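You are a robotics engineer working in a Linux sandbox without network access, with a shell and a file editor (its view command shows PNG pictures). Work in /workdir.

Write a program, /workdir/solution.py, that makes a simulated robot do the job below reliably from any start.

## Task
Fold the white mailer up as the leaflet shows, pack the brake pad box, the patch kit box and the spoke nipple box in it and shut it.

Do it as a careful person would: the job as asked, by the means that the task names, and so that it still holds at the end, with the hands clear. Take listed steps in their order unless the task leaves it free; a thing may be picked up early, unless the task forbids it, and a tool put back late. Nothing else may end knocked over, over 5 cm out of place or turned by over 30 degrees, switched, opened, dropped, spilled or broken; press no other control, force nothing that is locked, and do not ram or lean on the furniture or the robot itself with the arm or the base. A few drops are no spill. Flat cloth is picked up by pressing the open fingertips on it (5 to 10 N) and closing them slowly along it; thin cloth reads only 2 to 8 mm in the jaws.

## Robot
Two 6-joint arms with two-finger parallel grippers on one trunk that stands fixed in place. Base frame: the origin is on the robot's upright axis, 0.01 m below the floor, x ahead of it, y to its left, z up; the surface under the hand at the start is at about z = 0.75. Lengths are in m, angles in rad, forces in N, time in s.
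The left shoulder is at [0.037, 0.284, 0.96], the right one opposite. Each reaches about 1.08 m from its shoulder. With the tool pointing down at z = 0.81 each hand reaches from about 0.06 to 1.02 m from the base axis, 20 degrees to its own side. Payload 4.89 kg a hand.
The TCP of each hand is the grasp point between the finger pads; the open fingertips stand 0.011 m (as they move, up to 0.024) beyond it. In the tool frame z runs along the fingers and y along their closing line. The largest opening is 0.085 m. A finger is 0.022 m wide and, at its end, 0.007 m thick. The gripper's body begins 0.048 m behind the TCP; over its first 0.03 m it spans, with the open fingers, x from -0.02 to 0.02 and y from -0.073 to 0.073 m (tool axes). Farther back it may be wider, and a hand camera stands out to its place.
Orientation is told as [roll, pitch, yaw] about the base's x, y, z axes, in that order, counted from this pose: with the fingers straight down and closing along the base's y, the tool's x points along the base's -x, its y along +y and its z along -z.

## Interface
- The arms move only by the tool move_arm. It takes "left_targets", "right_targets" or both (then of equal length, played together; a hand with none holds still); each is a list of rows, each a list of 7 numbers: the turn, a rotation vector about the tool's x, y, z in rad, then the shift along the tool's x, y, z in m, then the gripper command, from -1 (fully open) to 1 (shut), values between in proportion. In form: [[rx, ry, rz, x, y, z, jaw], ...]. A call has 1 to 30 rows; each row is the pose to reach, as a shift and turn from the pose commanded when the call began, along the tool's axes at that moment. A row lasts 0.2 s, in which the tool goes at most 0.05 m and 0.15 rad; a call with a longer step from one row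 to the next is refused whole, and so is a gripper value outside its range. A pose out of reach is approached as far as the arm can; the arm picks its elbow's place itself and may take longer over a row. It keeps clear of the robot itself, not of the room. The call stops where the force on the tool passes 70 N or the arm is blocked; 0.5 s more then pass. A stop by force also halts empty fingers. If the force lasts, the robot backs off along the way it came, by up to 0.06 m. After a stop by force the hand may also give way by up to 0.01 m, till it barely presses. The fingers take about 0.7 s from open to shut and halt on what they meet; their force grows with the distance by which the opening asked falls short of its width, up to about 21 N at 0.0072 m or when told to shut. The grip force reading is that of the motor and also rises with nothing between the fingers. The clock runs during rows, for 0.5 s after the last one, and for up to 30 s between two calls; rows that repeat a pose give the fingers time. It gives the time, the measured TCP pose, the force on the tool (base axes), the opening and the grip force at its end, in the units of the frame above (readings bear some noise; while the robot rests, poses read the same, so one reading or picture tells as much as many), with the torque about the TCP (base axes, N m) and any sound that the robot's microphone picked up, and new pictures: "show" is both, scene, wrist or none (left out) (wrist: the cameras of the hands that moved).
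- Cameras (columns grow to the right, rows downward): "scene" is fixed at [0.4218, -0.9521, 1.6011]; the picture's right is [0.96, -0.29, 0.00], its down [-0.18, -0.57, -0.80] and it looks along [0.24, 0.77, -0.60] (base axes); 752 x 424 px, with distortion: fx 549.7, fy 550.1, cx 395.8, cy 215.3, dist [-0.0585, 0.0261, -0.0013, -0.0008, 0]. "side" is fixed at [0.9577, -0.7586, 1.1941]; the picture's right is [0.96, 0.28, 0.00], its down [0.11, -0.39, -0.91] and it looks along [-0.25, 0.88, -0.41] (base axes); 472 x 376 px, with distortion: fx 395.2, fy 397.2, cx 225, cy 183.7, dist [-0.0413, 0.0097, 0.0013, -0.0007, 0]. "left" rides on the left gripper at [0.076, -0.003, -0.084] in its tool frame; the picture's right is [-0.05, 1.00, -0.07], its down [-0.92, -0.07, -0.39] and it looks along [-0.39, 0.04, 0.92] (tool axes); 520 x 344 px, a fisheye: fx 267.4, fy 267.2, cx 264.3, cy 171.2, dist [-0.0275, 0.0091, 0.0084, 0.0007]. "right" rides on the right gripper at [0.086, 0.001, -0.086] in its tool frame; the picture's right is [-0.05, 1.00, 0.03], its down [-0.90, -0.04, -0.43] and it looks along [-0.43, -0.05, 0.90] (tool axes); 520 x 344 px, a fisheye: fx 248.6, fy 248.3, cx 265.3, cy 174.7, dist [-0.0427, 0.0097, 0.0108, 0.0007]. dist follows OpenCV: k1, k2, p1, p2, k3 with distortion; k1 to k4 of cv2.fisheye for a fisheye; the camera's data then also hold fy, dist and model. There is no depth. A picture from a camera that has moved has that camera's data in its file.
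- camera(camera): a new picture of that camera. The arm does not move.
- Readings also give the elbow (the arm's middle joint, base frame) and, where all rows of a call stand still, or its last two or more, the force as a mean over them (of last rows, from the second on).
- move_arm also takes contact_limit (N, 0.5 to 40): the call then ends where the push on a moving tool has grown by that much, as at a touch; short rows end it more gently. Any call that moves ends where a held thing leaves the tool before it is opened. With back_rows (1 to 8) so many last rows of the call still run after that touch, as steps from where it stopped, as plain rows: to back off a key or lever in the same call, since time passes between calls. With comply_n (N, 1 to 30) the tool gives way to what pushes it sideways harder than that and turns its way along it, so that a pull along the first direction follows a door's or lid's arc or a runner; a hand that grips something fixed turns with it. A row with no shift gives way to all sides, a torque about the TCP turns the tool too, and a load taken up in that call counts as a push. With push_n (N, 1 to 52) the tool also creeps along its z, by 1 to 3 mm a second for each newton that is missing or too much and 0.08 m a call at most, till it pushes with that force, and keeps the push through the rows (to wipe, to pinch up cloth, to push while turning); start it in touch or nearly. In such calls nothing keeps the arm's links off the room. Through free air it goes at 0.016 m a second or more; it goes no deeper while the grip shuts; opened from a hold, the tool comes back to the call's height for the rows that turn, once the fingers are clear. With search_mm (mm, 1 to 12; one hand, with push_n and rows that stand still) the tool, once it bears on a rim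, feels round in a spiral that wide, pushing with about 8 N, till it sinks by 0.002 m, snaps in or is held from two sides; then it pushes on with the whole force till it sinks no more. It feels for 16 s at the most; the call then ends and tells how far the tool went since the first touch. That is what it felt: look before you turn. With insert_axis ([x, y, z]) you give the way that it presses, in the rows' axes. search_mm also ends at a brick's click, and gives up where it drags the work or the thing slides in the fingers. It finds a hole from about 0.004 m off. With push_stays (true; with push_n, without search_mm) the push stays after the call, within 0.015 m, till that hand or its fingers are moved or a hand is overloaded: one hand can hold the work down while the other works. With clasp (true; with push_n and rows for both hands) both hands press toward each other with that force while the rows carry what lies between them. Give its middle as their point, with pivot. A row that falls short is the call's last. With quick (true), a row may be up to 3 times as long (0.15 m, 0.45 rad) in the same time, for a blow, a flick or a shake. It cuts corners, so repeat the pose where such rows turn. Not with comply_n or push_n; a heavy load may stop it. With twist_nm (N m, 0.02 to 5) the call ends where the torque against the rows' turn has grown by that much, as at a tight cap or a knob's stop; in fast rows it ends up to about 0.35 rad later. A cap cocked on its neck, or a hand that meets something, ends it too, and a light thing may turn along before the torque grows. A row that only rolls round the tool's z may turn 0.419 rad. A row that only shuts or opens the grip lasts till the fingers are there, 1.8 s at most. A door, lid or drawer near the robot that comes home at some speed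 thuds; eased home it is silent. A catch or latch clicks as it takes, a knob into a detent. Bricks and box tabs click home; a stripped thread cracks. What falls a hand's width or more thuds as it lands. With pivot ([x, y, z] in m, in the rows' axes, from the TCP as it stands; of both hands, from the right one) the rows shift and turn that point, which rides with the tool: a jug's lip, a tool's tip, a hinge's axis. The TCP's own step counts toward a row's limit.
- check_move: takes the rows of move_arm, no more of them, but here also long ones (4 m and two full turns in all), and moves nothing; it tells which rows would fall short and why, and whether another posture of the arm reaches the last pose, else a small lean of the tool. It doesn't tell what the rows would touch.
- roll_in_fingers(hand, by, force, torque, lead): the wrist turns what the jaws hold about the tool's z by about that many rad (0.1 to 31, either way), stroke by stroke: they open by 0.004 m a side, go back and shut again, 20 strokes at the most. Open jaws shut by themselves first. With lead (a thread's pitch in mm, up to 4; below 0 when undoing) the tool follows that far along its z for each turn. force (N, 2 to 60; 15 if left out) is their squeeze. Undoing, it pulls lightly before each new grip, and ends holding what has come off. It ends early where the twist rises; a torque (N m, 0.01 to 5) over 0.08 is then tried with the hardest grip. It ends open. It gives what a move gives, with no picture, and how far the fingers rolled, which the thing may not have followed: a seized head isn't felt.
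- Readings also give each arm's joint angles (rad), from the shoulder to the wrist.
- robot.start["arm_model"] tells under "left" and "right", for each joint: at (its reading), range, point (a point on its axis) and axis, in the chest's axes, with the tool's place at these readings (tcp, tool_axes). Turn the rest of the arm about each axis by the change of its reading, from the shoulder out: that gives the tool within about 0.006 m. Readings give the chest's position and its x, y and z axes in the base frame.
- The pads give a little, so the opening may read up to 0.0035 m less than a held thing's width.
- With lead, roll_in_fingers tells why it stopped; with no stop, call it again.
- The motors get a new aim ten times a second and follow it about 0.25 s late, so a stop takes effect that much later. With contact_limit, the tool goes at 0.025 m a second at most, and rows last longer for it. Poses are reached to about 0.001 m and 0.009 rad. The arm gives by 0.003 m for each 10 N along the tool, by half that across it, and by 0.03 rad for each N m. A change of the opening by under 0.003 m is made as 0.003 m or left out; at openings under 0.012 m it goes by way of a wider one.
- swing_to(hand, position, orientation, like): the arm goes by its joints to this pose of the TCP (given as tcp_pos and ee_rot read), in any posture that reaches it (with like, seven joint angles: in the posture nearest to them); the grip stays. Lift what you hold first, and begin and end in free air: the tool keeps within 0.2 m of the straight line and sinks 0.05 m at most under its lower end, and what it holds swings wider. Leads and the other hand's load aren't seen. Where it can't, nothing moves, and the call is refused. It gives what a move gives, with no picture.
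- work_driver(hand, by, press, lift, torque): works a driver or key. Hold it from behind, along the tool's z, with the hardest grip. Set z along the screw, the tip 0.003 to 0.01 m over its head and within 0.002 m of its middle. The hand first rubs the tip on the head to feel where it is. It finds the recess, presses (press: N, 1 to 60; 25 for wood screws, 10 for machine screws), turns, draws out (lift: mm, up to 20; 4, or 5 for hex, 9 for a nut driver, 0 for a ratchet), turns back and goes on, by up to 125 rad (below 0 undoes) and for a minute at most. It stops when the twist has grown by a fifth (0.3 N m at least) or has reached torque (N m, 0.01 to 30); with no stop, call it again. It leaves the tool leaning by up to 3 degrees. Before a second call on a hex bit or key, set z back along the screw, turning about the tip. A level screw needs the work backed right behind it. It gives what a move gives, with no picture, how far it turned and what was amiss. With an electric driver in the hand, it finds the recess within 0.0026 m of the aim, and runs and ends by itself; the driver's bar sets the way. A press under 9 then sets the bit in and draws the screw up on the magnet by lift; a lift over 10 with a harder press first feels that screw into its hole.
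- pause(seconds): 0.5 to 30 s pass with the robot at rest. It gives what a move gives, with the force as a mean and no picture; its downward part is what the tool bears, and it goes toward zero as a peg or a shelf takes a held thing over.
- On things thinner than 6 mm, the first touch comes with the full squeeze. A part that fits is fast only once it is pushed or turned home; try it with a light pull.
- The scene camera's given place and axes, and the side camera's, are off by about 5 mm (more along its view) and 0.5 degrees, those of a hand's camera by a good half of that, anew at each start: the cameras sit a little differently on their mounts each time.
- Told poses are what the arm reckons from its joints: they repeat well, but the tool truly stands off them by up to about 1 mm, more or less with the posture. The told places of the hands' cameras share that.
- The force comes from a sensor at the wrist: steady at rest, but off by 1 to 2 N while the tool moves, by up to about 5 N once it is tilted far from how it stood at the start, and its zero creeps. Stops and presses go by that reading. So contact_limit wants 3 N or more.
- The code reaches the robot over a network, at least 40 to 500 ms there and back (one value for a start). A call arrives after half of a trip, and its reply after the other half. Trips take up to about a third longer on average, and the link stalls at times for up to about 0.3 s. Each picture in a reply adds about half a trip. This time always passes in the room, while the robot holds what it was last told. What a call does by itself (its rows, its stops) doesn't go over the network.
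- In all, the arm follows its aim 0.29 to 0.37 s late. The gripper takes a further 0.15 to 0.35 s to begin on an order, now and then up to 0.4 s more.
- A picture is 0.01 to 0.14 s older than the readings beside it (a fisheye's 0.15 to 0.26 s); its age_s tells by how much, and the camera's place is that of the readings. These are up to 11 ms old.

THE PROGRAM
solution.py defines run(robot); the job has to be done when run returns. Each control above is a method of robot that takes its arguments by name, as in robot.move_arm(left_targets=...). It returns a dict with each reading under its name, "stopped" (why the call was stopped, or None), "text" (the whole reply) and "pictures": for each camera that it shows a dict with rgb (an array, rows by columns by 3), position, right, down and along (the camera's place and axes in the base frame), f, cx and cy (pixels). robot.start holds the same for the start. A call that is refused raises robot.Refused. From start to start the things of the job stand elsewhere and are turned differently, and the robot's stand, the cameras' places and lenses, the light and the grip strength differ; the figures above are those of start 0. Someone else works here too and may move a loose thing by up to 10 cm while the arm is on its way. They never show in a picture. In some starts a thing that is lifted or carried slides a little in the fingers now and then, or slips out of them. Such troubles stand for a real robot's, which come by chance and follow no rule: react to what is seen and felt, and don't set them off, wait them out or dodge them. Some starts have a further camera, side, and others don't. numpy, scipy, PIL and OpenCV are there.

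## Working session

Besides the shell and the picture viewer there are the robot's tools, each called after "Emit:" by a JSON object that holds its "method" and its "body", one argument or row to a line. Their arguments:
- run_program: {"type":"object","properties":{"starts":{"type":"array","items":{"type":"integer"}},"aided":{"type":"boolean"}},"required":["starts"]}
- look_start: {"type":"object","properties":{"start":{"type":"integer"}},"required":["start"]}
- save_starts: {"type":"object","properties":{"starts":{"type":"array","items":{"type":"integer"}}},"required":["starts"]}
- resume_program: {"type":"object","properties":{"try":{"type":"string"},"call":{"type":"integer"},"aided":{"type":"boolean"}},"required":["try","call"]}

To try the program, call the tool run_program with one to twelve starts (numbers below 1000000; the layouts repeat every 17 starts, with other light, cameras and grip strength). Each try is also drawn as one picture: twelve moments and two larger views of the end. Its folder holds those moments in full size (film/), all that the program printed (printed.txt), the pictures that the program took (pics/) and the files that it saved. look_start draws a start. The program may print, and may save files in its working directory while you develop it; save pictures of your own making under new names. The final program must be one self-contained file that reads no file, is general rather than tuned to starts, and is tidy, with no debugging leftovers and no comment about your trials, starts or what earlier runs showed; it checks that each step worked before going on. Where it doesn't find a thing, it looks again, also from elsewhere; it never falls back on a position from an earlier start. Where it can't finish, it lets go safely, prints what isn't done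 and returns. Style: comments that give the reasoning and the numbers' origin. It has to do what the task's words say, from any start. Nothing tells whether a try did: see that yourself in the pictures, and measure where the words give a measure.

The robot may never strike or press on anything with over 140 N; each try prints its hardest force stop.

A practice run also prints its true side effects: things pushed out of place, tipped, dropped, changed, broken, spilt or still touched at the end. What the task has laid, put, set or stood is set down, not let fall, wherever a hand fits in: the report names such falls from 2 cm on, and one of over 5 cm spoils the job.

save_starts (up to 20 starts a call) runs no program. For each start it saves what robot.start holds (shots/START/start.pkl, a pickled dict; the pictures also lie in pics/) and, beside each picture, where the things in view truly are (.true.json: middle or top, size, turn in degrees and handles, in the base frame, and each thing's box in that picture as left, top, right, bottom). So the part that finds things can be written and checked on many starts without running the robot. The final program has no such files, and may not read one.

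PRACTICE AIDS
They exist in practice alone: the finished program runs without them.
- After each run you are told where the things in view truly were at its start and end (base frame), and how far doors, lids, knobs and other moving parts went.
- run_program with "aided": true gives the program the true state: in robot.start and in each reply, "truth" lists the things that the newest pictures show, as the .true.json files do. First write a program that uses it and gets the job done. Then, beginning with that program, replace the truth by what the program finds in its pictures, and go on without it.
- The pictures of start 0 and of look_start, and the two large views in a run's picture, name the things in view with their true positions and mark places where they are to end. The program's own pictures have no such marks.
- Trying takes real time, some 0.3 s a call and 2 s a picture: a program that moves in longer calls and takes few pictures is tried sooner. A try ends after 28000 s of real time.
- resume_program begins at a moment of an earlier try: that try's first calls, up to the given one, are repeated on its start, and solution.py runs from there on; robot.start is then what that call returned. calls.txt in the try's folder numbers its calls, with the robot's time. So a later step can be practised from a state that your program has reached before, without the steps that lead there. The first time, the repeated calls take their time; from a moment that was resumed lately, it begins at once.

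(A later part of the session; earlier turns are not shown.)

Emit:
{"method": "run_program", "body": {
  "starts": [695675,286282,828126,401143,770949,826023,728135,592219,34006,520469,279166,724727]
}}

```text
start 695675: the program ran to its end; ended at 775 s after 365 calls; force stops 0; side effects: none; picture: runs/053_start695675/film.png
truly, at the start (base frame, m): white mailer middle [0.626, 0.003, 0.736], turned -104.0 degrees; brake pad box middle [0.707, 0.321, 0.742], turned 83.0 degrees; white mailer inside top [0.63, 0.002, 0.737], turned -104.0 degrees; patch kit box middle [0.574, -0.282, 0.743], turned -117.0 degrees; spoke nipple box middle [0.653, -0.294, 0.743], turned -92.0 degrees; orange t-shirt middle [0.729, -0.566, 0.764], its own corners (two of the hem, then the upper outer ends) [[0.659, -0.528, 0.736], [0.712, -0.591, 0.739], [0.698, -0.647, 0.735], [0.696, -0.467, 0.735]], the middle of its top edge [0.819, -0.613, 0.743], 18% lying open; white mailer right inner wall middle [0.579, -0.188, 0.736], turned to 0.0 degrees (shut 90.0, open 0.0); white mailer right back ear middle [0.683, -0.13, 0.736], turned to 0.0 degrees (shut 90.0, open 0.0); white mailer right lid wing middle [0.772, -0.142, 0.736], turned to 0.0 degrees (shut 90.0, open 0.0); white mailer right wall top middle [0.587, -0.154, 0.736], turned to 0.0 degrees (shut 90.0, open 0.0); white mailer right outer wall middle [0.596, -0.119, 0.736], turned to -0.0 degrees (shut 90.0, open 0.0); white mailer left inner wall middle [0.673, 0.194, 0.736], turned to 0.0 degrees (shut 90.0, open 0.0); white mailer left wall top middle [0.665, 0.16, 0.736], turned to 0.0 degrees (shut 90.0, open 0.0); white mailer left front ear middle [0.568, 0.136, 0.736], turned to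 -0.0 degrees (shut 90.0, open 0.0); white mailer left outer wall middle [0.656, 0.125, 0.736], turned to -0.0 degrees (shut 90.0, open 0.0); white mailer right front ear middle [0.513, -0.088, 0.736], turned to -0.0 degrees (shut 90.0, open 0.0)
truly, at the end (base frame, m): white mailer middle [0.63, 0.047, 0.736], turned -90.0 degrees; brake pad box middle [0.633, 0.099, 0.745], turned -180.0 degrees; white mailer inside top [0.634, 0.047, 0.737], turned -90.0 degrees; patch kit box middle [0.631, -0.006, 0.746], turned 180.0 degrees; spoke nipple box middle [0.634, 0.047, 0.746], turned -180.0 degrees; white mailer right wall top middle [0.63, -0.043, 0.801], turned to 89.5 degrees (shut 90.0, open 0.0); white mailer left wall top middle [0.63, 0.137, 0.801], turned to 89.2 degrees (shut 90.0, open 0.0); white mailer right front ear middle [0.599, -0.043, 0.767], turned to 89.5 degrees (shut 90.0, open 0.0); white mailer left front ear middle [0.598, 0.137, 0.767], turned to 89.5 degrees (shut 90.0, open 0.0); white mailer right outer wall middle [0.63, -0.047, 0.769], turned to 89.6 degrees (shut 90.0, open 0.0); white mailer left outer wall middle [0.63, 0.14, 0.769], turned to 89.6 degrees (shut 90.0, open 0.0); white mailer right lid wing middle [0.631, -0.036, 0.775], turned to 89.1 degrees (shut 90.0, open 0.0); white mailer left lid wing middle [0.631, 0.129, 0.775], turned to 89.1 degrees (shut 90.0, open 0.0); white mailer right inner wall middle [0.63, -0.04, 0.769], turned to 89.9 degrees (shut 90.0, open 0.0); white mailer left inner wall middle [0.63, 0.133, 0.769], turned to 90.1 degrees (shut 90.0, open 0.0); white mailer left back ear middle [0.661, 0.137, 0.767], turned to 89.5 degrees (shut 90.0, open 0.0)
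truly, parts that move: white mailer right inner wall turns from 90 (shut) to 0 (open) degrees: 0 at the start, 0 to 109.6 on the way, 89.9 at the end; white mailer right back ear turns from 90 (shut) to 0 (open) degrees: 0 at the start, -31.5 to 155.1 on the way, 89.5 at the end; white mailer right lid wing turns from 90 (shut) to 0 (open) degrees: 0 at the start, -0.7 to 162.7 on the way, 89.1 at the end; white mailer right wall top turns from 90 (shut) to 0 (open) degrees: 0 at the start, 0 to 99.3 on the way, 89.5 at the end; white mailer right outer wall turns from 90 (shut) to 0 (open) degrees: -0 at the start, -0 to 90.4 on the way, 89.6 at the end; white mailer left inner wall turns from 90 (shut) to 0 (open) degrees: 0 at the start, 0 to 109.4 on the way, 90.1 at the end; white mailer left wall top turns from 90 (shut) to 0 (open) degrees: 0 at the start, -0.2 to 99 on the way, 89.2 at the end; white mailer left front ear turns from 90 (shut) to 0 (open) degrees: -0 at the start, -21.7 to 161.5 on the way, 89.5 at the end
The mailer is folded, packed and shut.

start 286282: the program ran to its end; ended at 806 s after 362 calls; force stops 0; side effects: none; picture: runs/053_start286282/film.png
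truly, at the start (base frame, m): white mailer middle [0.648, 0.001, 0.74], turned -100.0 degrees; brake pad box middle [0.713, 0.372, 0.747], turned -127.0 degrees; white mailer inside top [0.652, 0.0, 0.742], turned -100.0 degrees; patch kit box middle [0.642, -0.34, 0.747], turned -108.0 degrees; spoke nipple box middle [0.78, -0.285, 0.747], turned -105.0 degrees; white mailer right inner wall middle [0.613, -0.193, 0.74], turned to 0.0 degrees (shut 90.0, open 0.0); white mailer right wall top middle [0.619, -0.158, 0.74], turned to 0.0 degrees (shut 90.0, open 0.0); white mailer right outer wall middle [0.625, -0.123, 0.74], turned to -0.0 degrees (shut 90.0, open 0.0); white mailer right front ear middle [0.541, -0.096, 0.74], turned to -0.0 degrees (shut 90.0, open 0.0); white mailer right back ear middle [0.714, -0.128, 0.74], turned to 0.0 degrees (shut 90.0, open 0.0); white mailer left inner wall middle [0.683, 0.195, 0.74], turned to 0.0 degrees (shut 90.0, open 0.0); white mailer right lid wing middle [0.803, -0.135, 0.74], turned to 0.0 degrees (shut 90.0, open 0.0); white mailer left wall top middle [0.677, 0.16, 0.74], turned to 0.0 degrees (shut 90.0, open 0.0); white mailer left outer wall middle [0.671, 0.125, 0.74], turned to -0.0 degrees (shut 90.0, open 0.0); white mailer left front ear middle [0.583, 0.13, 0.74], turned to -0.0 degrees (shut 90.0, open 0.0); white mailer front wall middle [0.561, 0.017, 0.74], turned to 0.0 degrees (shut 90.0, open 0.0)
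truly, at the end (base frame, m): white mailer middle [0.655, 0.001, 0.74], turned -92.0 degrees; brake pad box middle [0.658, 0.052, 0.75], turned 178.0 degrees; white mailer inside top [0.659, 0.001, 0.742], turned -92.0 degrees; patch kit box middle [0.657, -0.053, 0.75], turned 178.0 degrees; spoke nipple box middle [0.657, 0.0, 0.75], turned 178.0 degrees; white mailer right wall top middle [0.652, -0.089, 0.806], turned to 88.9 degrees (shut 90.0, open 0.0); white mailer left wall top middle [0.658, 0.091, 0.805], turned to 91.9 degrees (shut 90.0, open 0.0); white mailer left front ear middle [0.626, 0.092, 0.772], turned to 89.5 degrees (shut 90.0, open 0.0); white mailer right outer wall middle [0.652, -0.093, 0.773], turned to 89.6 degrees (shut 90.0, open 0.0); white mailer right front ear middle [0.62, -0.088, 0.772], turned to 89.5 degrees (shut 90.0, open 0.0); white mailer left outer wall middle [0.658, 0.094, 0.773], turned to 89.6 degrees (shut 90.0, open 0.0); white mailer right lid wing middle [0.653, -0.081, 0.779], turned to 89.1 degrees (shut 90.0, open 0.0); white mailer left lid wing middle [0.659, 0.083, 0.779], turned to 89.1 degrees (shut 90.0, open 0.0); white mailer right inner wall middle [0.652, -0.085, 0.774], turned to 90.5 degrees (shut 90.0, open 0.0); white mailer left inner wall middle [0.658, 0.087, 0.773], turned to 87.5 degrees (shut 90.0, open 0.0); white mailer right back ear middle [0.683, -0.09, 0.771], turned to 89.5 degrees (shut 90.0, open 0.0)
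truly, parts that move: white mailer right inner wall turns from 90 (shut) to 0 (open) degrees: 0 at the start, 0 to 100 on the way, 90.5 at the end; white mailer right wall top turns from 90 (shut) to 0 (open) degrees: 0 at the start, 0 to 99.2 on the way, 88.9 at the end; white mailer right outer wall turns from 90 (shut) to 0 (open) degrees: -0 at the start, -0 to 90.3 on the way, 89.6 at the end; white mailer right front ear turns from 90 (shut) to 0 (open) degrees: -0 at the start, -18.2 to 161.1 on the way, 89.5 at the end; white mailer right back ear turns from 90 (shut) to 0 (open) degrees: 0 at the start, -28.4 to 156.2 on the way, 89.5 at the end; white mailer left inner wall turns from 90 (shut) to 0 (open) degrees: 0 at the start, 0 to 99.8 on the way, 87.5 at the end; white mailer right lid wing turns from 90 (shut) to 0 (open) degrees: 0 at the start, -0.6 to 163.7 on the way, 89.1 at the end; white mailer left wall top turns from 90 (shut) to 0 (open) degrees: 0 at the start, -0.2 to 98.9 on the way, 91.9 at the end
The mailer is folded, packed and shut.

start 828126: the program ran to its end; ended at 1067 s after 451 calls; force stops 0; side effects: none; picture: runs/053_start828126/film.png
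truly, at the start (base frame, m): white mailer middle [0.646, -0.029, 0.745], turned -109.0 degrees; brake pad box middle [0.636, 0.342, 0.752], turned 27.0 degrees; white mailer inside top [0.65, -0.031, 0.746], turned -109.0 degrees; patch kit box middle [0.664, -0.325, 0.751], turned -103.0 degrees; spoke nipple box middle [0.771, -0.307, 0.752], turned -95.0 degrees; white mailer left inner wall middle [0.712, 0.157, 0.745], turned to 0.0 degrees (shut 90.0, open 0.0); white mailer left wall top middle [0.7, 0.123, 0.745], turned to 0.0 degrees (shut 90.0, open 0.0); white mailer left outer wall middle [0.688, 0.09, 0.745], turned to -0.0 degrees (shut 90.0, open 0.0); white mailer left front ear middle [0.602, 0.108, 0.745], turned to -0.0 degrees (shut 90.0, open 0.0); white mailer left back ear middle [0.767, 0.05, 0.745], turned to 0.0 degrees (shut 90.0, open 0.0); white mailer right inner wall middle [0.58, -0.215, 0.745], turned to 0.0 degrees (shut 90.0, open 0.0); white mailer right wall top middle [0.592, -0.182, 0.745], turned to 0.0 degrees (shut 90.0, open 0.0); white mailer right back ear middle [0.69, -0.167, 0.745], turned to 0.0 degrees (shut 90.0, open 0.0); white mailer right outer wall middle [0.604, -0.148, 0.745], turned to -0.0 degrees (shut 90.0, open 0.0); white mailer front wall middle [0.563, 0.0, 0.745], turned to 0.0 degrees (shut 90.0, open 0.0); white mailer right lid wing middle [0.777, -0.188, 0.745], turned to 0.0 degrees (shut 90.0, open 0.0)
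truly, at the end (base frame, m): white mailer middle [0.686, 0.025, 0.745], turned -108.0 degrees; brake pad box middle [0.705, 0.066, 0.755], turned -19.0 degrees; white mailer inside top [0.69, 0.024, 0.746], turned -108.0 degrees; patch kit box middle [0.674, -0.032, 0.754], turned 161.0 degrees; spoke nipple box middle [0.687, 0.016, 0.755], turned 162.0 degrees; white mailer left lid wing middle [0.709, 0.104, 0.822], turned to 89.0 degrees (shut 90.0, open 0.0); white mailer tuck flap middle [0.627, 0.044, 0.865], turned to 51.9 degrees (shut 90.0, open 0.0); white mailer left wall top middle [0.714, 0.11, 0.81], turned to 88.2 degrees (shut 90.0, open 0.0); white mailer right lid wing middle [0.656, -0.052, 0.822], turned to 88.9 degrees (shut 90.0, open 0.0); white mailer right wall top middle [0.657, -0.061, 0.81], turned to 86.4 degrees (shut 90.0, open 0.0); white mailer left front ear middle [0.685, 0.12, 0.776], turned to 89.5 degrees (shut 90.0, open 0.0); white mailer left outer wall middle [0.715, 0.114, 0.778], turned to 89.6 degrees (shut 90.0, open 0.0); white mailer left inner wall middle [0.713, 0.107, 0.778], turned to 91.1 degrees (shut 90.0, open 0.0); white mailer right outer wall middle [0.656, -0.064, 0.778], turned to 89.6 degrees (shut 90.0, open 0.0); white mailer lid middle [0.696, 0.021, 0.842], turned to 54.0 degrees (shut 90.0, open 0.0); white mailer right back ear middle [0.687, -0.07, 0.776], turned to 89.5 degrees (shut 90.0, open 0.0)
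truly, parts that move: white mailer left inner wall turns from 90 (shut) to 0 (open) degrees: 0 at the start, 0 to 105.5 on the way, 91.1 at the end; white mailer left wall top turns from 90 (shut) to 0 (open) degrees: 0 at the start, -0.2 to 98.7 on the way, 88.2 at the end; white mailer left outer wall turns from 90 (shut) to 0 (open) degrees: -0 at the start, -0.9 to 90.3 on the way, 89.6 at the end; white mailer left front ear turns from 90 (shut) to 0 (open) degrees: -0 at the start, -9.9 to 160.8 on the way, 89.5 at the end; white mailer left back ear turns from 90 (shut) to 0 (open) degrees: 0 at the start, -14.7 to 154.9 on the way, 89.5 at the end; white mailer right inner wall turns from 90 (shut) to 0 (open) degrees: 0 at the start, 0 to 100.5 on the way, 93 at the end; white mailer right wall top turns from 90 (shut) to 0 (open) degrees: 0 at the start, 0 to 98.9 on the way, 86.4 at the end; white mailer right back ear turns from 90 (shut) to 0 (open) degrees: 0 at the start, -14.7 to 154.9 on the way, 89.5 at the end
Stopped, because shutting the lid didn't work. Not done: shutting it

start 401143: the program ran to its end; ended at 789 s after 376 calls; force stops 0; side effects: none; picture: runs/053_start401143/film.png
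truly, at the start (base frame, m): white mailer middle [0.602, -0.002, 0.74], turned -80.0 degrees; brake pad box middle [0.603, 0.356, 0.747], turned -73.0 degrees; white mailer inside top [0.606, -0.002, 0.742], turned -80.0 degrees; patch kit box middle [0.648, -0.321, 0.747], turned -107.0 degrees; spoke nipple box middle [0.747, -0.316, 0.747], turned -96.0 degrees; white mailer left wall top middle [0.575, 0.157, 0.74], turned to 0.0 degrees (shut 90.0, open 0.0); white mailer left inner wall middle [0.569, 0.192, 0.74], turned to 0.0 degrees (shut 90.0, open 0.0); white mailer left outer wall middle [0.581, 0.122, 0.74], turned to -0.0 degrees (shut 90.0, open 0.0); white mailer left front ear middle [0.496, 0.096, 0.74], turned to -0.0 degrees (shut 90.0, open 0.0); white mailer right inner wall middle [0.635, -0.197, 0.74], turned to 0.0 degrees (shut 90.0, open 0.0); white mailer left back ear middle [0.669, 0.126, 0.74], turned to 0.0 degrees (shut 90.0, open 0.0); white mailer right wall top middle [0.629, -0.162, 0.74], turned to 0.0 degrees (shut 90.0, open 0.0); white mailer front wall middle [0.514, -0.017, 0.74], turned to 0.0 degrees (shut 90.0, open 0.0); white mailer right outer wall middle [0.623, -0.127, 0.74], turned to -0.0 degrees (shut 90.0, open 0.0); white mailer right front ear middle [0.535, -0.13, 0.74], turned to -0.0 degrees (shut 90.0, open 0.0); white mailer back wall middle [0.69, 0.013, 0.74], turned to -0.0 degrees (shut 90.0, open 0.0)
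truly, at the end (base frame, m): white mailer middle [0.608, -0.002, 0.74], turned -91.0 degrees; brake pad box middle [0.611, 0.051, 0.75], turned 0.0 degrees; white mailer inside top [0.612, -0.002, 0.742], turned -91.0 degrees; patch kit box middle [0.612, -0.052, 0.75], turned 180.0 degrees; spoke nipple box middle [0.612, -0.002, 0.75], turned 179.0 degrees; white mailer right wall top middle [0.607, -0.092, 0.805], turned to 93.5 degrees (shut 90.0, open 0.0); white mailer left wall top middle [0.609, 0.088, 0.805], turned to 92.8 degrees (shut 90.0, open 0.0); white mailer right front ear middle [0.576, -0.092, 0.772], turned to 89.5 degrees (shut 90.0, open 0.0); white mailer right outer wall middle [0.607, -0.095, 0.773], turned to 89.6 degrees (shut 90.0, open 0.0); white mailer left front ear middle [0.577, 0.089, 0.772], turned to 89.5 degrees (shut 90.0, open 0.0); white mailer left outer wall middle [0.609, 0.092, 0.773], turned to 89.6 degrees (shut 90.0, open 0.0); white mailer right lid wing middle [0.609, -0.084, 0.779], turned to 89.1 degrees (shut 90.0, open 0.0); white mailer left lid wing middle [0.61, 0.081, 0.779], turned to 89.1 degrees (shut 90.0, open 0.0); white mailer right inner wall middle [0.607, -0.088, 0.773], turned to 85.9 degrees (shut 90.0, open 0.0); white mailer left inner wall middle [0.609, 0.085, 0.773], turned to 86.6 degrees (shut 90.0, open 0.0); white mailer right back ear middle [0.638, -0.092, 0.771], turned to 89.5 degrees (shut 90.0, open 0.0)
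truly, parts that move: white mailer left wall top turns from 90 (shut) to 0 (open) degrees: 0 at the start, 0 to 99.1 on the way, 92.8 at the end; white mailer left inner wall turns from 90 (shut) to 0 (open) degrees: 0 at the start, 0 to 101.8 on the way, 86.6 at the end; white mailer left outer wall turns from 90 (shut) to 0 (open) degrees: -0 at the start, -0 to 90.4 on the way, 89.6 at the end; white mailer left front ear turns from 90 (shut) to 0 (open) degrees: -0 at the start, -21.4 to 161.6 on the way, 89.5 at the end; white mailer right inner wall turns from 90 (shut) to 0 (open) degrees: 0 at the start, 0 to 102.4 on the way, 85.9 at the end; white mailer left back ear turns from 90 (shut) to 0 (open) degrees: 0 at the start, -34.5 to 156.7 on the way, 89.5 at the end; white mailer right wall top turns from 90 (shut) to 0 (open) degrees: 0 at the start, -0.2 to 99.2 on the way, 93.5 at the end; white mailer front wall turns from 90 (shut) to 0 (open) degrees: 0 at the start, 0 to 145.7 on the way, 89.6 at the end
The mailer is folded, packed and shut.

start 770949: the program ran to its end; ended at 935 s after 386 calls; force stops 0; side effects: none; picture: runs/053_start770949/film.png
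truly, at the start (base frame, m): white mailer middle [0.6, -0.004, 0.748], turned -99.0 degrees; brake pad box middle [0.582, 0.326, 0.754], turned -140.0 degrees; white mailer inside top [0.604, -0.005, 0.749], turned -99.0 degrees; patch kit box middle [0.609, -0.322, 0.754], turned -90.0 degrees; spoke nipple box middle [0.726, -0.36, 0.754], turned -88.0 degrees; white mailer left front ear middle [0.531, 0.123, 0.748], turned to -0.0 degrees (shut 90.0, open 0.0); white mailer left wall top middle [0.625, 0.156, 0.748], turned to 0.0 degrees (shut 90.0, open 0.0); white mailer left outer wall middle [0.62, 0.121, 0.748], turned to -0.0 degrees (shut 90.0, open 0.0); white mailer left inner wall middle [0.631, 0.191, 0.748], turned to 0.0 degrees (shut 90.0, open 0.0); white mailer right inner wall middle [0.57, -0.199, 0.748], turned to 0.0 degrees (shut 90.0, open 0.0); white mailer right wall top middle [0.576, -0.164, 0.748], turned to 0.0 degrees (shut 90.0, open 0.0); white mailer front wall middle [0.513, 0.01, 0.748], turned to 0.0 degrees (shut 90.0, open 0.0); white mailer right back ear middle [0.669, -0.131, 0.748], turned to 0.0 degrees (shut 90.0, open 0.0); white mailer left back ear middle [0.705, 0.096, 0.748], turned to 0.0 degrees (shut 90.0, open 0.0); white mailer right outer wall middle [0.581, -0.128, 0.748], turned to -0.0 degrees (shut 90.0, open 0.0); white mailer right lid wing middle [0.759, -0.136, 0.748], turned to 0.0 degrees (shut 90.0, open 0.0)
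truly, at the end (base frame, m): white mailer middle [0.611, -0.003, 0.748], turned -87.0 degrees; brake pad box middle [0.611, 0.049, 0.757], turned -176.0 degrees; white mailer inside top [0.615, -0.003, 0.749], turned -87.0 degrees; patch kit box middle [0.618, -0.055, 0.757], turned -177.0 degrees; spoke nipple box middle [0.615, -0.003, 0.757], turned -176.0 degrees; white mailer left wall top middle [0.606, 0.087, 0.813], turned to 91.3 degrees (shut 90.0, open 0.0); white mailer right wall top middle [0.616, -0.093, 0.813], turned to 94.0 degrees (shut 90.0, open 0.0); white mailer left outer wall middle [0.605, 0.09, 0.781], turned to 89.6 degrees (shut 90.0, open 0.0); white mailer left front ear middle [0.574, 0.085, 0.779], turned to 89.5 degrees (shut 90.0, open 0.0); white mailer right front ear middle [0.584, -0.095, 0.779], turned to 89.5 degrees (shut 90.0, open 0.0); white mailer left lid wing middle [0.607, 0.079, 0.787], turned to 89.1 degrees (shut 90.0, open 0.0); white mailer left inner wall middle [0.606, 0.083, 0.781], turned to 88.1 degrees (shut 90.0, open 0.0); white mailer right outer wall middle [0.616, -0.097, 0.781], turned to 89.6 degrees (shut 90.0, open 0.0); white mailer right lid wing middle [0.617, -0.085, 0.787], turned to 90.5 degrees (shut 90.0, open 0.0); white mailer right inner wall middle [0.616, -0.09, 0.78], turned to 85.3 degrees (shut 90.0, open 0.0); white mailer left back ear middle [0.636, 0.088, 0.779], turned to 89.5 degrees (shut 90.0, open 0.0)
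truly, parts that move: white mailer left front ear turns from 90 (shut) to 0 (open) degrees: -0 at the start, -17.7 to 162.4 on the way, 89.5 at the end; white mailer left wall top turns from 90 (shut) to 0 (open) degrees: 0 at the start, -0.3 to 96.8 on the way, 91.3 at the end; white mailer left outer wall turns from 90 (shut) to 0 (open) degrees: -0 at the start, -0.8 to 90.4 on the way, 89.6 at the end; white mailer left inner wall turns from 90 (shut) to 0 (open) degrees: 0 at the start, 0 to 109.7 on the way, 88.1 at the end; white mailer right inner wall turns from 90 (shut) to 0 (open) degrees: 0 at the start, 0 to 100.9 on the way, 85.3 at the end; white mailer right wall top turns from 90 (shut) to 0 (open) degrees: 0 at the start, -0.1 to 99.1 on the way, 94 at the end; white mailer front wall turns from 90 (shut) to 0 (open) degrees: 0 at the start, 0 to 144.3 on the way, 89.3 at the end; white mailer right back ear turns from 90 (shut) to 0 (open) degrees: 0 at the start, -27.8 to 158.1 on the way, 89.5 at the end
The mailer is folded, packed and shut.

start 826023: the program ran to its end; ended at 903 s after 378 calls; force stops 0; side effects: none; picture: runs/053_start826023/film.png
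truly, at the start (base frame, m): white mailer middle [0.377, 0.022, 0.742], turned -54.0 degrees; brake pad box middle [0.361, 0.431, 0.749], turned -29.0 degrees; white mailer inside top [0.38, 0.024, 0.744], turned -54.0 degrees; patch kit box middle [0.435, -0.257, 0.749], turned -90.0 degrees; spoke nipple box middle [0.528, -0.222, 0.749], turned -95.0 degrees; white mailer right inner wall middle [0.492, -0.138, 0.742], turned to 0.0 degrees (shut 90.0, open 0.0); white mailer right wall top middle [0.472, -0.109, 0.742], turned to 0.0 degrees (shut 90.0, open 0.0); white mailer right outer wall middle [0.451, -0.08, 0.742], turned to -0.0 degrees (shut 90.0, open 0.0); white mailer right front ear middle [0.373, -0.123, 0.742], turned to -0.0 degrees (shut 90.0, open 0.0); white mailer right back ear middle [0.515, -0.02, 0.742], turned to 0.0 degrees (shut 90.0, open 0.0); white mailer tuck flap middle [0.588, 0.174, 0.742], turned to -0.0 degrees (shut 90.0, open 0.0); white mailer right lid wing middle [0.582, 0.039, 0.742], turned to 0.0 degrees (shut 90.0, open 0.0); mailer leaflet middle [0.832, 0.045, 0.873], turned -102.0 degrees; white mailer left lid wing middle [0.458, 0.211, 0.742], turned to 0.0 degrees (shut 90.0, open 0.0); white mailer lid middle [0.52, 0.125, 0.742], turned to -0.0 degrees (shut 90.0, open 0.0); white mailer front wall middle [0.305, -0.03, 0.742], turned to 0.0 degrees (shut 90.0, open 0.0)
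truly, at the end (base frame, m): brake pad box middle [0.522, 0.12, 0.752], turned 0.0 degrees; patch kit box middle [0.524, 0.011, 0.752], turned -179.0 degrees; spoke nipple box middle [0.524, 0.064, 0.752], turned -179.0 degrees; white mailer right wall top middle [0.521, -0.025, 0.807], turned to 93.0 degrees (shut 90.0, open 0.0); white mailer left wall top middle [0.519, 0.156, 0.807], turned to 91.5 degrees (shut 90.0, open 0.0); white mailer left front ear middle [0.487, 0.155, 0.774], turned to 89.5 degrees (shut 90.0, open 0.0); white mailer right outer wall middle [0.521, -0.028, 0.775], turned to 89.6 degrees (shut 90.0, open 0.0); white mailer left outer wall middle [0.519, 0.159, 0.775], turned to 89.6 degrees (shut 90.0, open 0.0); white mailer right lid wing middle [0.523, -0.017, 0.781], turned to 89.1 degrees (shut 90.0, open 0.0); white mailer left lid wing middle [0.52, 0.148, 0.781], turned to 89.1 degrees (shut 90.0, open 0.0); white mailer right inner wall middle [0.521, -0.021, 0.775], turned to 86.4 degrees (shut 90.0, open 0.0); white mailer left inner wall middle [0.519, 0.152, 0.775], turned to 87.9 degrees (shut 90.0, open 0.0); white mailer left back ear middle [0.55, 0.156, 0.773], turned to 89.5 degrees (shut 90.0, open 0.0); white mailer lid middle [0.521, 0.066, 0.805], turned to 91.3 degrees (shut 90.0, open 0.0); white mailer front wall middle [0.463, 0.065, 0.774], turned to 89.3 degrees (shut 90.0, open 0.0); white mailer tuck flap middle [0.466, 0.065, 0.774], turned to 88.3 degrees (shut 90.0, open 0.0)
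truly, parts that move: white mailer right inner wall turns from 90 (shut) to 0 (open) degrees: 0 at the start, 0 to 109.7 on the way, 86.4 at the end; white mailer right wall top turns from 90 (shut) to 0 (open) degrees: 0 at the start, -0.2 to 99.1 on the way, 93 at the end; white mailer right outer wall turns from 90 (shut) to 0 (open) degrees: -0 at the start, -0.7 to 90.4 on the way, 89.6 at the end; white mailer right front ear turns from 90 (shut) to 0 (open) degrees: -0 at the start, -14.8 to 161 on the way, 89.5 at the end; white mailer right back ear turns from 90 (shut) to 0 (open) degrees: 0 at the start, -29.8 to 155.8 on the way, 89.5 at the end; white mailer tuck flap turns from 90 (shut) to 0 (open) degrees: -0 at the start, -1.1 to 118.5 on the way, 88.3 at the end; white mailer right lid wing turns from 90 (shut) to 0 (open) degrees: 0 at the start, 0 to 164.9 on the way, 89.1 at the end; white mailer left lid wing turns from 90 (shut) to 0 (open) degrees: 0 at the start, -1 to 162.3 on the way, 89.1 at the end
The mailer is folded, packed and shut.

start 728135: the program ran to its end; ended at 846 s after 375 calls; force stops 0; side effects: none; picture: runs/053_start728135/film.png
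truly, at the start (base frame, m): white mailer middle [0.704, 0.06, 0.744], turned -99.0 degrees; brake pad box middle [0.871, 0.329, 0.751], turned -3.0 degrees; white mailer inside top [0.708, 0.059, 0.745], turned -99.0 degrees; patch kit box middle [0.562, -0.2, 0.75], turned -128.0 degrees; spoke nipple box middle [0.661, -0.278, 0.751], turned -135.0 degrees; white mailer left front ear middle [0.634, 0.187, 0.744], turned to -0.0 degrees (shut 90.0, open 0.0); white mailer front wall middle [0.616, 0.073, 0.744], turned to 0.0 degrees (shut 90.0, open 0.0); white mailer right inner wall middle [0.675, -0.135, 0.744], turned to 0.0 degrees (shut 90.0, open 0.0); orange t-shirt middle [0.615, -0.547, 0.773], its own corners (two of the hem, then the upper outer ends) [[0.561, -0.488, 0.744], [0.59, -0.565, 0.747], [0.558, -0.612, 0.744], [0.617, -0.442, 0.744]], the middle of its top edge [0.684, -0.621, 0.751], 18% lying open; white mailer left outer wall middle [0.723, 0.185, 0.744], turned to -0.0 degrees (shut 90.0, open 0.0); white mailer right wall top middle [0.68, -0.1, 0.744], turned to 0.0 degrees (shut 90.0, open 0.0); white mailer left wall top middle [0.728, 0.22, 0.744], turned to 0.0 degrees (shut 90.0, open 0.0); white mailer left inner wall middle [0.733, 0.255, 0.744], turned to 0.0 degrees (shut 90.0, open 0.0); white mailer right outer wall middle [0.685, -0.065, 0.744], turned to -0.0 degrees (shut 90.0, open 0.0); white mailer right front ear middle [0.6, -0.041, 0.744], turned to -0.0 degrees (shut 90.0, open 0.0); white mailer right back ear middle [0.774, -0.067, 0.744], turned to 0.0 degrees (shut 90.0, open 0.0)
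truly, at the end (base frame, m): white mailer middle [0.715, 0.016, 0.744], turned -91.0 degrees; brake pad box middle [0.718, 0.07, 0.754], turned -2.0 degrees; white mailer inside top [0.719, 0.016, 0.745], turned -91.0 degrees; patch kit box middle [0.718, -0.039, 0.753], turned 179.0 degrees; spoke nipple box middle [0.718, 0.015, 0.754], turned 179.0 degrees; white mailer right wall top middle [0.714, -0.074, 0.809], turned to 92.3 degrees (shut 90.0, open 0.0); white mailer left wall top middle [0.717, 0.106, 0.809], turned to 90.4 degrees (shut 90.0, open 0.0); white mailer right front ear middle [0.682, -0.073, 0.775], turned to 89.5 degrees (shut 90.0, open 0.0); white mailer left front ear middle [0.685, 0.107, 0.775], turned to 89.5 degrees (shut 90.0, open 0.0); white mailer right outer wall middle [0.714, -0.077, 0.777], turned to 89.6 degrees (shut 90.0, open 0.0); white mailer left outer wall middle [0.717, 0.11, 0.777], turned to 89.6 degrees (shut 90.0, open 0.0); white mailer right lid wing middle [0.715, -0.066, 0.783], turned to 89.1 degrees (shut 90.0, open 0.0); white mailer left lid wing middle [0.718, 0.098, 0.783], turned to 89.1 degrees (shut 90.0, open 0.0); white mailer right inner wall middle [0.714, -0.07, 0.777], turned to 87.1 degrees (shut 90.0, open 0.0); white mailer left inner wall middle [0.717, 0.102, 0.777], turned to 89.0 degrees (shut 90.0, open 0.0); white mailer right back ear middle [0.744, -0.075, 0.775], turned to 89.5 degrees (shut 90.0, open 0.0)
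truly, parts that move: white mailer left front ear turns from 90 (shut) to 0 (open) degrees: -0 at the start, -14.2 to 160.7 on the way, 89.5 at the end; white mailer front wall turns from 90 (shut) to 0 (open) degrees: 0 at the start, 0 to 143.2 on the way, 89.3 at the end; white mailer right inner wall turns from 90 (shut) to 0 (open) degrees: 0 at the start, 0 to 109.5 on the way, 87.1 at the end; white mailer left outer wall turns from 90 (shut) to 0 (open) degrees: -0 at the start, -0 to 90 on the way, 89.6 at the end; white mailer right wall top turns from 90 (shut) to 0 (open) degrees: 0 at the start, -0.2 to 98.7 on the way, 92.3 at the end; white mailer left wall top turns from 90 (shut) to 0 (open) degrees: 0 at the start, 0 to 97.6 on the way, 90.4 at the end; white mailer left inner wall turns from 90 (shut) to 0 (open) degrees: 0 at the start, -1.5 to 109.3 on the way, 89 at the end; white mailer right outer wall turns from 90 (shut) to 0 (open) degrees: -0 at the start, -0.8 to 90.4 on the way, 89.6 at the end
The mailer is folded, packed and shut.

start 592219: the program ran to its end; ended at 361 s after 155 calls; force stops 0; side effects: none; picture: runs/053_start592219/film.png
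truly, at the start (base frame, m): white mailer middle [0.395, -0.101, 0.744], turned -58.0 degrees; brake pad box middle [0.42, 0.211, 0.75], turned -86.0 degrees; white mailer inside top [0.398, -0.099, 0.745], turned -58.0 degrees; patch kit box middle [0.381, -0.386, 0.751], turned -85.0 degrees; spoke nipple box middle [0.473, -0.386, 0.75], turned -131.0 degrees; white mailer tuck flap middle [0.615, 0.037, 0.744], turned to -0.0 degrees (shut 90.0, open 0.0); white mailer lid middle [0.544, -0.008, 0.744], turned to -0.0 degrees (shut 90.0, open 0.0); white mailer right lid wing middle [0.601, -0.098, 0.744], turned to 0.0 degrees (shut 90.0, open 0.0); white mailer left lid wing middle [0.488, 0.082, 0.744], turned to 0.0 degrees (shut 90.0, open 0.0); white mailer back wall middle [0.47, -0.054, 0.744], turned to -0.0 degrees (shut 90.0, open 0.0); white mailer right back ear middle [0.53, -0.152, 0.744], turned to 0.0 degrees (shut 90.0, open 0.0); white mailer left back ear middle [0.408, 0.043, 0.744], turned to 0.0 degrees (shut 90.0, open 0.0); mailer leaflet middle [0.826, -0.138, 0.875], turned -98.0 degrees; white mailer right outer wall middle [0.461, -0.208, 0.744], turned to -0.0 degrees (shut 90.0, open 0.0); orange t-shirt middle [0.565, -0.674, 0.772], its own corners (two of the hem, then the upper outer ends) [[0.49, -0.644, 0.744], [0.55, -0.701, 0.747], [0.543, -0.757, 0.743], [0.521, -0.579, 0.743]], the middle of its top edge [0.659, -0.71, 0.751], 18% lying open; white mailer left outer wall middle [0.328, 0.006, 0.744], turned to -0.0 degrees (shut 90.0, open 0.0)
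truly, at the end (base frame, m): white mailer middle [0.394, -0.102, 0.75], turned -58.0 degrees; brake pad box middle [0.42, 0.211, 0.75], turned -86.0 degrees; white mailer inside top [0.397, -0.1, 0.751], turned -58.0 degrees; patch kit box middle [0.381, -0.386, 0.751], turned -85.0 degrees; spoke nipple box middle [0.473, -0.386, 0.75], turned -131.0 degrees; white mailer left outer wall middle [0.328, 0.006, 0.75], turned to 0.0 degrees (shut 90.0, open 0.0); white mailer left front ear middle [0.259, -0.049, 0.759], turned to -0.0 degrees (shut 90.0, open 0.0); white mailer front wall middle [0.319, -0.148, 0.759], turned to 0.1 degrees (shut 90.0, open 0.0); white mailer left wall top middle [0.309, 0.036, 0.75], turned to -0.0 degrees (shut 90.0, open 0.0); white mailer left back ear middle [0.408, 0.042, 0.744], turned to -0.0 degrees (shut 90.0, open 0.0); white mailer back wall middle [0.469, -0.055, 0.744], turned to 5.9 degrees (shut 90.0, open 0.0); white mailer left inner wall middle [0.291, 0.066, 0.75], turned to -0.0 degrees (shut 90.0, open 0.0); white mailer right front ear middle [0.38, -0.245, 0.759], turned to -0.0 degrees (shut 90.0, open 0.0); white mailer right outer wall middle [0.46, -0.209, 0.75], turned to 0.0 degrees (shut 90.0, open 0.0); white mailer left lid wing middle [0.488, 0.081, 0.744], turned to -0.1 degrees (shut 90.0, open 0.0); white mailer lid middle [0.544, -0.009, 0.744], turned to -0.3 degrees (shut 90.0, open 0.0)
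truly, parts that move: white mailer tuck flap turns from 90 (shut) to 0 (open) degrees: -0 at the start, -1 to 1 on the way, 0.2 at the end; white mailer lid turns from 90 (shut) to 0 (open) degrees: -0 at the start, -1.3 to 0.4 on the way, -0.3 at the end; white mailer right lid wing turns from 90 (shut) to 0 (open) degrees: 0 at the start, -0.2 to 1.1 on the way, 1 at the end; white mailer left lid wing turns from 90 (shut) to 0 (open) degrees: 0 at the start, -0.1 to 0 on the way, -0.1 at the end; white mailer back wall turns from 90 (shut) to 0 (open) degrees: -0 at the start, -0 to 6.3 on the way, 5.9 at the end; white mailer right back ear turns from 90 (shut) to 0 (open) degrees: 0 at the start, 0 to 0 on the way, -0 at the end; white mailer left back ear turns from 90 (shut) to 0 (open) degrees: 0 at the start, 0 to 0 on the way, -0 at the end; white mailer right outer wall turns from 90 (shut) to 0 (open) degrees: -0 at the start, -0 to -0 on the way, 0 at the end
Stopped, because lifting the back wall didn't work. Not done: folding it, packing it, shutting it

start 34006: the program ran to its end; ended at 827 s after 388 calls; force stops 0; side effects: none; picture: runs/053_start34006/film.png
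truly, at the start (base frame, m): white mailer middle [0.734, 0.07, 0.74], turned -107.0 degrees; brake pad box middle [0.689, 0.392, 0.747], turned -142.0 degrees; white mailer inside top [0.738, 0.069, 0.742], turned -107.0 degrees; patch kit box middle [0.754, -0.305, 0.747], turned -79.0 degrees; spoke nipple box middle [0.828, -0.284, 0.747], turned -69.0 degrees; white mailer left front ear middle [0.684, 0.206, 0.74], turned to -0.0 degrees (shut 90.0, open 0.0); white mailer left inner wall middle [0.791, 0.259, 0.74], turned to 0.0 degrees (shut 90.0, open 0.0); white mailer left wall top middle [0.781, 0.225, 0.74], turned to 0.0 degrees (shut 90.0, open 0.0); white mailer left outer wall middle [0.771, 0.191, 0.74], turned to -0.0 degrees (shut 90.0, open 0.0); white mailer right inner wall middle [0.677, -0.118, 0.74], turned to 0.0 degrees (shut 90.0, open 0.0); white mailer right wall top middle [0.687, -0.085, 0.74], turned to 0.0 degrees (shut 90.0, open 0.0); white mailer right front ear middle [0.617, -0.014, 0.74], turned to -0.0 degrees (shut 90.0, open 0.0); white mailer front wall middle [0.649, 0.096, 0.74], turned to 0.0 degrees (shut 90.0, open 0.0); white mailer left back ear middle [0.852, 0.155, 0.74], turned to 0.0 degrees (shut 90.0, open 0.0); white mailer right outer wall middle [0.698, -0.05, 0.74], turned to -0.0 degrees (shut 90.0, open 0.0); white mailer back wall middle [0.82, 0.045, 0.74], turned to -0.0 degrees (shut 90.0, open 0.0)
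truly, at the end (base frame, m): white mailer middle [0.746, 0.013, 0.74], turned -89.0 degrees; brake pad box middle [0.747, 0.065, 0.75], turned -179.0 degrees; white mailer inside top [0.75, 0.013, 0.742], turned -89.0 degrees; patch kit box middle [0.752, -0.039, 0.75], turned -179.0 degrees; spoke nipple box middle [0.75, 0.013, 0.75], turned -179.0 degrees; white mailer right wall top middle [0.747, -0.077, 0.806], turned to 84.5 degrees (shut 90.0, open 0.0); white mailer left wall top middle [0.745, 0.103, 0.806], turned to 83.6 degrees (shut 90.0, open 0.0); white mailer right front ear middle [0.716, -0.078, 0.772], turned to 89.5 degrees (shut 90.0, open 0.0); white mailer right outer wall middle [0.747, -0.081, 0.773], turned to 89.6 degrees (shut 90.0, open 0.0); white mailer left front ear middle [0.713, 0.102, 0.772], turned to 89.5 degrees (shut 90.0, open 0.0); white mailer left outer wall middle [0.745, 0.106, 0.773], turned to 89.6 degrees (shut 90.0, open 0.0); white mailer right lid wing middle [0.749, -0.07, 0.779], turned to 89.1 degrees (shut 90.0, open 0.0); white mailer left lid wing middle [0.747, 0.095, 0.779], turned to 89.1 degrees (shut 90.0, open 0.0); white mailer right inner wall middle [0.747, -0.074, 0.774], turned to 94.9 degrees (shut 90.0, open 0.0); white mailer left inner wall middle [0.745, 0.099, 0.774], turned to 95.7 degrees (shut 90.0, open 0.0); white mailer right back ear middle [0.778, -0.077, 0.771], turned to 89.5 degrees (shut 90.0, open 0.0)
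truly, parts that move: white mailer left front ear turns from 90 (shut) to 0 (open) degrees: -0 at the start, -12.2 to 160.2 on the way, 89.5 at the end; white mailer left inner wall turns from 90 (shut) to 0 (open) degrees: 0 at the start, 0 to 109.3 on the way, 95.7 at the end; white mailer left wall top turns from 90 (shut) to 0 (open) degrees: 0 at the start, -0.2 to 95.5 on the way, 83.6 at the end; white mailer left outer wall turns from 90 (shut) to 0 (open) degrees: -0 at the start, -0.9 to 90.4 on the way, 89.6 at the end; white mailer right inner wall turns from 90 (shut) to 0 (open) degrees: 0 at the start, 0 to 108.9 on the way, 94.9 at the end; white mailer right wall top turns from 90 (shut) to 0 (open) degrees: 0 at the start, 0 to 99 on the way, 84.5 at the end; white mailer right front ear turns from 90 (shut) to 0 (open) degrees: -0 at the start, -12.2 to 160.9 on the way, 89.5 at the end; white mailer front wall turns from 90 (shut) to 0 (open) degrees: 0 at the start, 0 to 142.3 on the way, 89.5 at the end
The mailer is folded, packed and shut.

start 520469: the program ran to its end; ended at 899 s after 385 calls; force stops 0; side effects: none; picture: runs/053_start520469/film.png
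truly, at the start (base frame, m): white mailer middle [0.733, -0.02, 0.749], turned -94.0 degrees; brake pad box middle [0.799, 0.28, 0.757], turned 174.0 degrees; white mailer inside top [0.737, -0.02, 0.751], turned -94.0 degrees; patch kit box middle [0.801, -0.29, 0.756], turned -120.0 degrees; spoke nipple box middle [0.881, -0.245, 0.755], turned -109.0 degrees; white mailer left inner wall middle [0.748, 0.176, 0.749], turned to 0.0 degrees (shut 90.0, open 0.0); white mailer left front ear middle [0.654, 0.101, 0.749], turned to -0.0 degrees (shut 90.0, open 0.0); white mailer left wall top middle [0.745, 0.141, 0.749], turned to 0.0 degrees (shut 90.0, open 0.0); white mailer left outer wall middle [0.742, 0.105, 0.749], turned to -0.0 degrees (shut 90.0, open 0.0); white mailer left back ear middle [0.829, 0.088, 0.749], turned to 0.0 degrees (shut 90.0, open 0.0); white mailer right front ear middle [0.637, -0.128, 0.749], turned to -0.0 degrees (shut 90.0, open 0.0); white mailer front wall middle [0.645, -0.014, 0.749], turned to 0.0 degrees (shut 90.0, open 0.0); white mailer right inner wall middle [0.719, -0.217, 0.749], turned to 0.0 degrees (shut 90.0, open 0.0); white mailer right wall top middle [0.721, -0.182, 0.749], turned to 0.0 degrees (shut 90.0, open 0.0); white mailer right outer wall middle [0.724, -0.146, 0.749], turned to -0.0 degrees (shut 90.0, open 0.0); white mailer back wall middle [0.822, -0.027, 0.749], turned to -0.0 degrees (shut 90.0, open 0.0)
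truly, at the end (base frame, m): white mailer middle [0.748, 0.007, 0.749], turned -94.0 degrees; brake pad box middle [0.753, 0.06, 0.76], turned 175.0 degrees; white mailer inside top [0.752, 0.006, 0.751], turned -94.0 degrees; patch kit box middle [0.748, -0.045, 0.759], turned 176.0 degrees; spoke nipple box middle [0.749, 0.005, 0.758], turned 176.0 degrees; white mailer right wall top middle [0.742, -0.083, 0.814], turned to 93.0 degrees (shut 90.0, open 0.0); white mailer left wall top middle [0.754, 0.097, 0.815], turned to 87.4 degrees (shut 90.0, open 0.0); white mailer right outer wall middle [0.742, -0.087, 0.782], turned to 89.6 degrees (shut 90.0, open 0.0); white mailer right front ear middle [0.71, -0.081, 0.781], turned to 89.5 degrees (shut 90.0, open 0.0); white mailer left front ear middle [0.723, 0.099, 0.781], turned to 89.5 degrees (shut 90.0, open 0.0); white mailer right lid wing middle [0.744, -0.075, 0.788], turned to 90.4 degrees (shut 90.0, open 0.0); white mailer right inner wall middle [0.742, -0.079, 0.782], turned to 86.4 degrees (shut 90.0, open 0.0); white mailer left outer wall middle [0.755, 0.1, 0.782], turned to 89.6 degrees (shut 90.0, open 0.0); white mailer left lid wing middle [0.755, 0.089, 0.788], turned to 89.1 degrees (shut 90.0, open 0.0); white mailer left inner wall middle [0.754, 0.093, 0.783], turned to 91.9 degrees (shut 90.0, open 0.0); white mailer right back ear middle [0.773, -0.085, 0.78], turned to 89.5 degrees (shut 90.0, open 0.0)
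truly, parts that move: white mailer left inner wall turns from 90 (shut) to 0 (open) degrees: 0 at the start, 0 to 110.2 on the way, 91.9 at the end; white mailer left front ear turns from 90 (shut) to 0 (open) degrees: -0 at the start, -9.6 to 160.9 on the way, 89.5 at the end; white mailer left wall top turns from 90 (shut) to 0 (open) degrees: 0 at the start, -0.2 to 98.4 on the way, 87.4 at the end; white mailer left outer wall turns from 90 (shut) to 0 (open) degrees: -0 at the start, -1.2 to 90.3 on the way, 89.6 at the end; white mailer left back ear turns from 90 (shut) to 0 (open) degrees: 0 at the start, -14.8 to 155.9 on the way, 89.5 at the end; white mailer right front ear turns from 90 (shut) to 0 (open) degrees: -0 at the start, -9.6 to 160 on the way, 89.5 at the end; white mailer front wall turns from 90 (shut) to 0 (open) degrees: 0 at the start, 0 to 141.3 on the way, 89.3 at the end; white mailer right inner wall turns from 90 (shut) to 0 (open) degrees: 0 at the start, 0 to 110.8 on the way, 86.4 at the end
The mailer is folded, packed and shut.

start 279166: the program ran to its end; ended at 935 s after 421 calls; force stops 0; side effects: none; picture: runs/053_start279166/film.png
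truly, at the start (base frame, m): white mailer middle [0.372, -0.033, 0.742], turned -94.0 degrees; brake pad box middle [0.349, 0.379, 0.749], turned 102.0 degrees; white mailer inside top [0.376, -0.033, 0.744], turned -94.0 degrees; patch kit box middle [0.448, -0.253, 0.749], turned -88.0 degrees; spoke nipple box middle [0.556, -0.275, 0.749], turned -67.0 degrees; white mailer left back ear middle [0.468, 0.075, 0.742], turned to 0.0 degrees (shut 90.0, open 0.0); white mailer left inner wall middle [0.387, 0.164, 0.742], turned to 0.0 degrees (shut 90.0, open 0.0); white mailer left lid wing middle [0.556, 0.059, 0.742], turned to 0.0 degrees (shut 90.0, open 0.0); white mailer left wall top middle [0.385, 0.129, 0.742], turned to 0.0 degrees (shut 90.0, open 0.0); white mailer left outer wall middle [0.382, 0.093, 0.742], turned to -0.0 degrees (shut 90.0, open 0.0); white mailer right lid wing middle [0.54, -0.152, 0.742], turned to 0.0 degrees (shut 90.0, open 0.0); white mailer right back ear middle [0.45, -0.154, 0.742], turned to 0.0 degrees (shut 90.0, open 0.0); mailer leaflet middle [0.816, 0.109, 0.874], turned -100.0 degrees; white mailer right inner wall middle [0.357, -0.229, 0.742], turned to 0.0 degrees (shut 90.0, open 0.0); white mailer right wall top middle [0.359, -0.194, 0.742], turned to 0.0 degrees (shut 90.0, open 0.0); orange t-shirt middle [0.665, -0.503, 0.771], its own corners (two of the hem, then the upper outer ends) [[0.586, -0.488, 0.743], [0.656, -0.532, 0.746], [0.659, -0.589, 0.742], [0.603, -0.418, 0.742]], the middle of its top edge [0.765, -0.52, 0.75], 18% lying open
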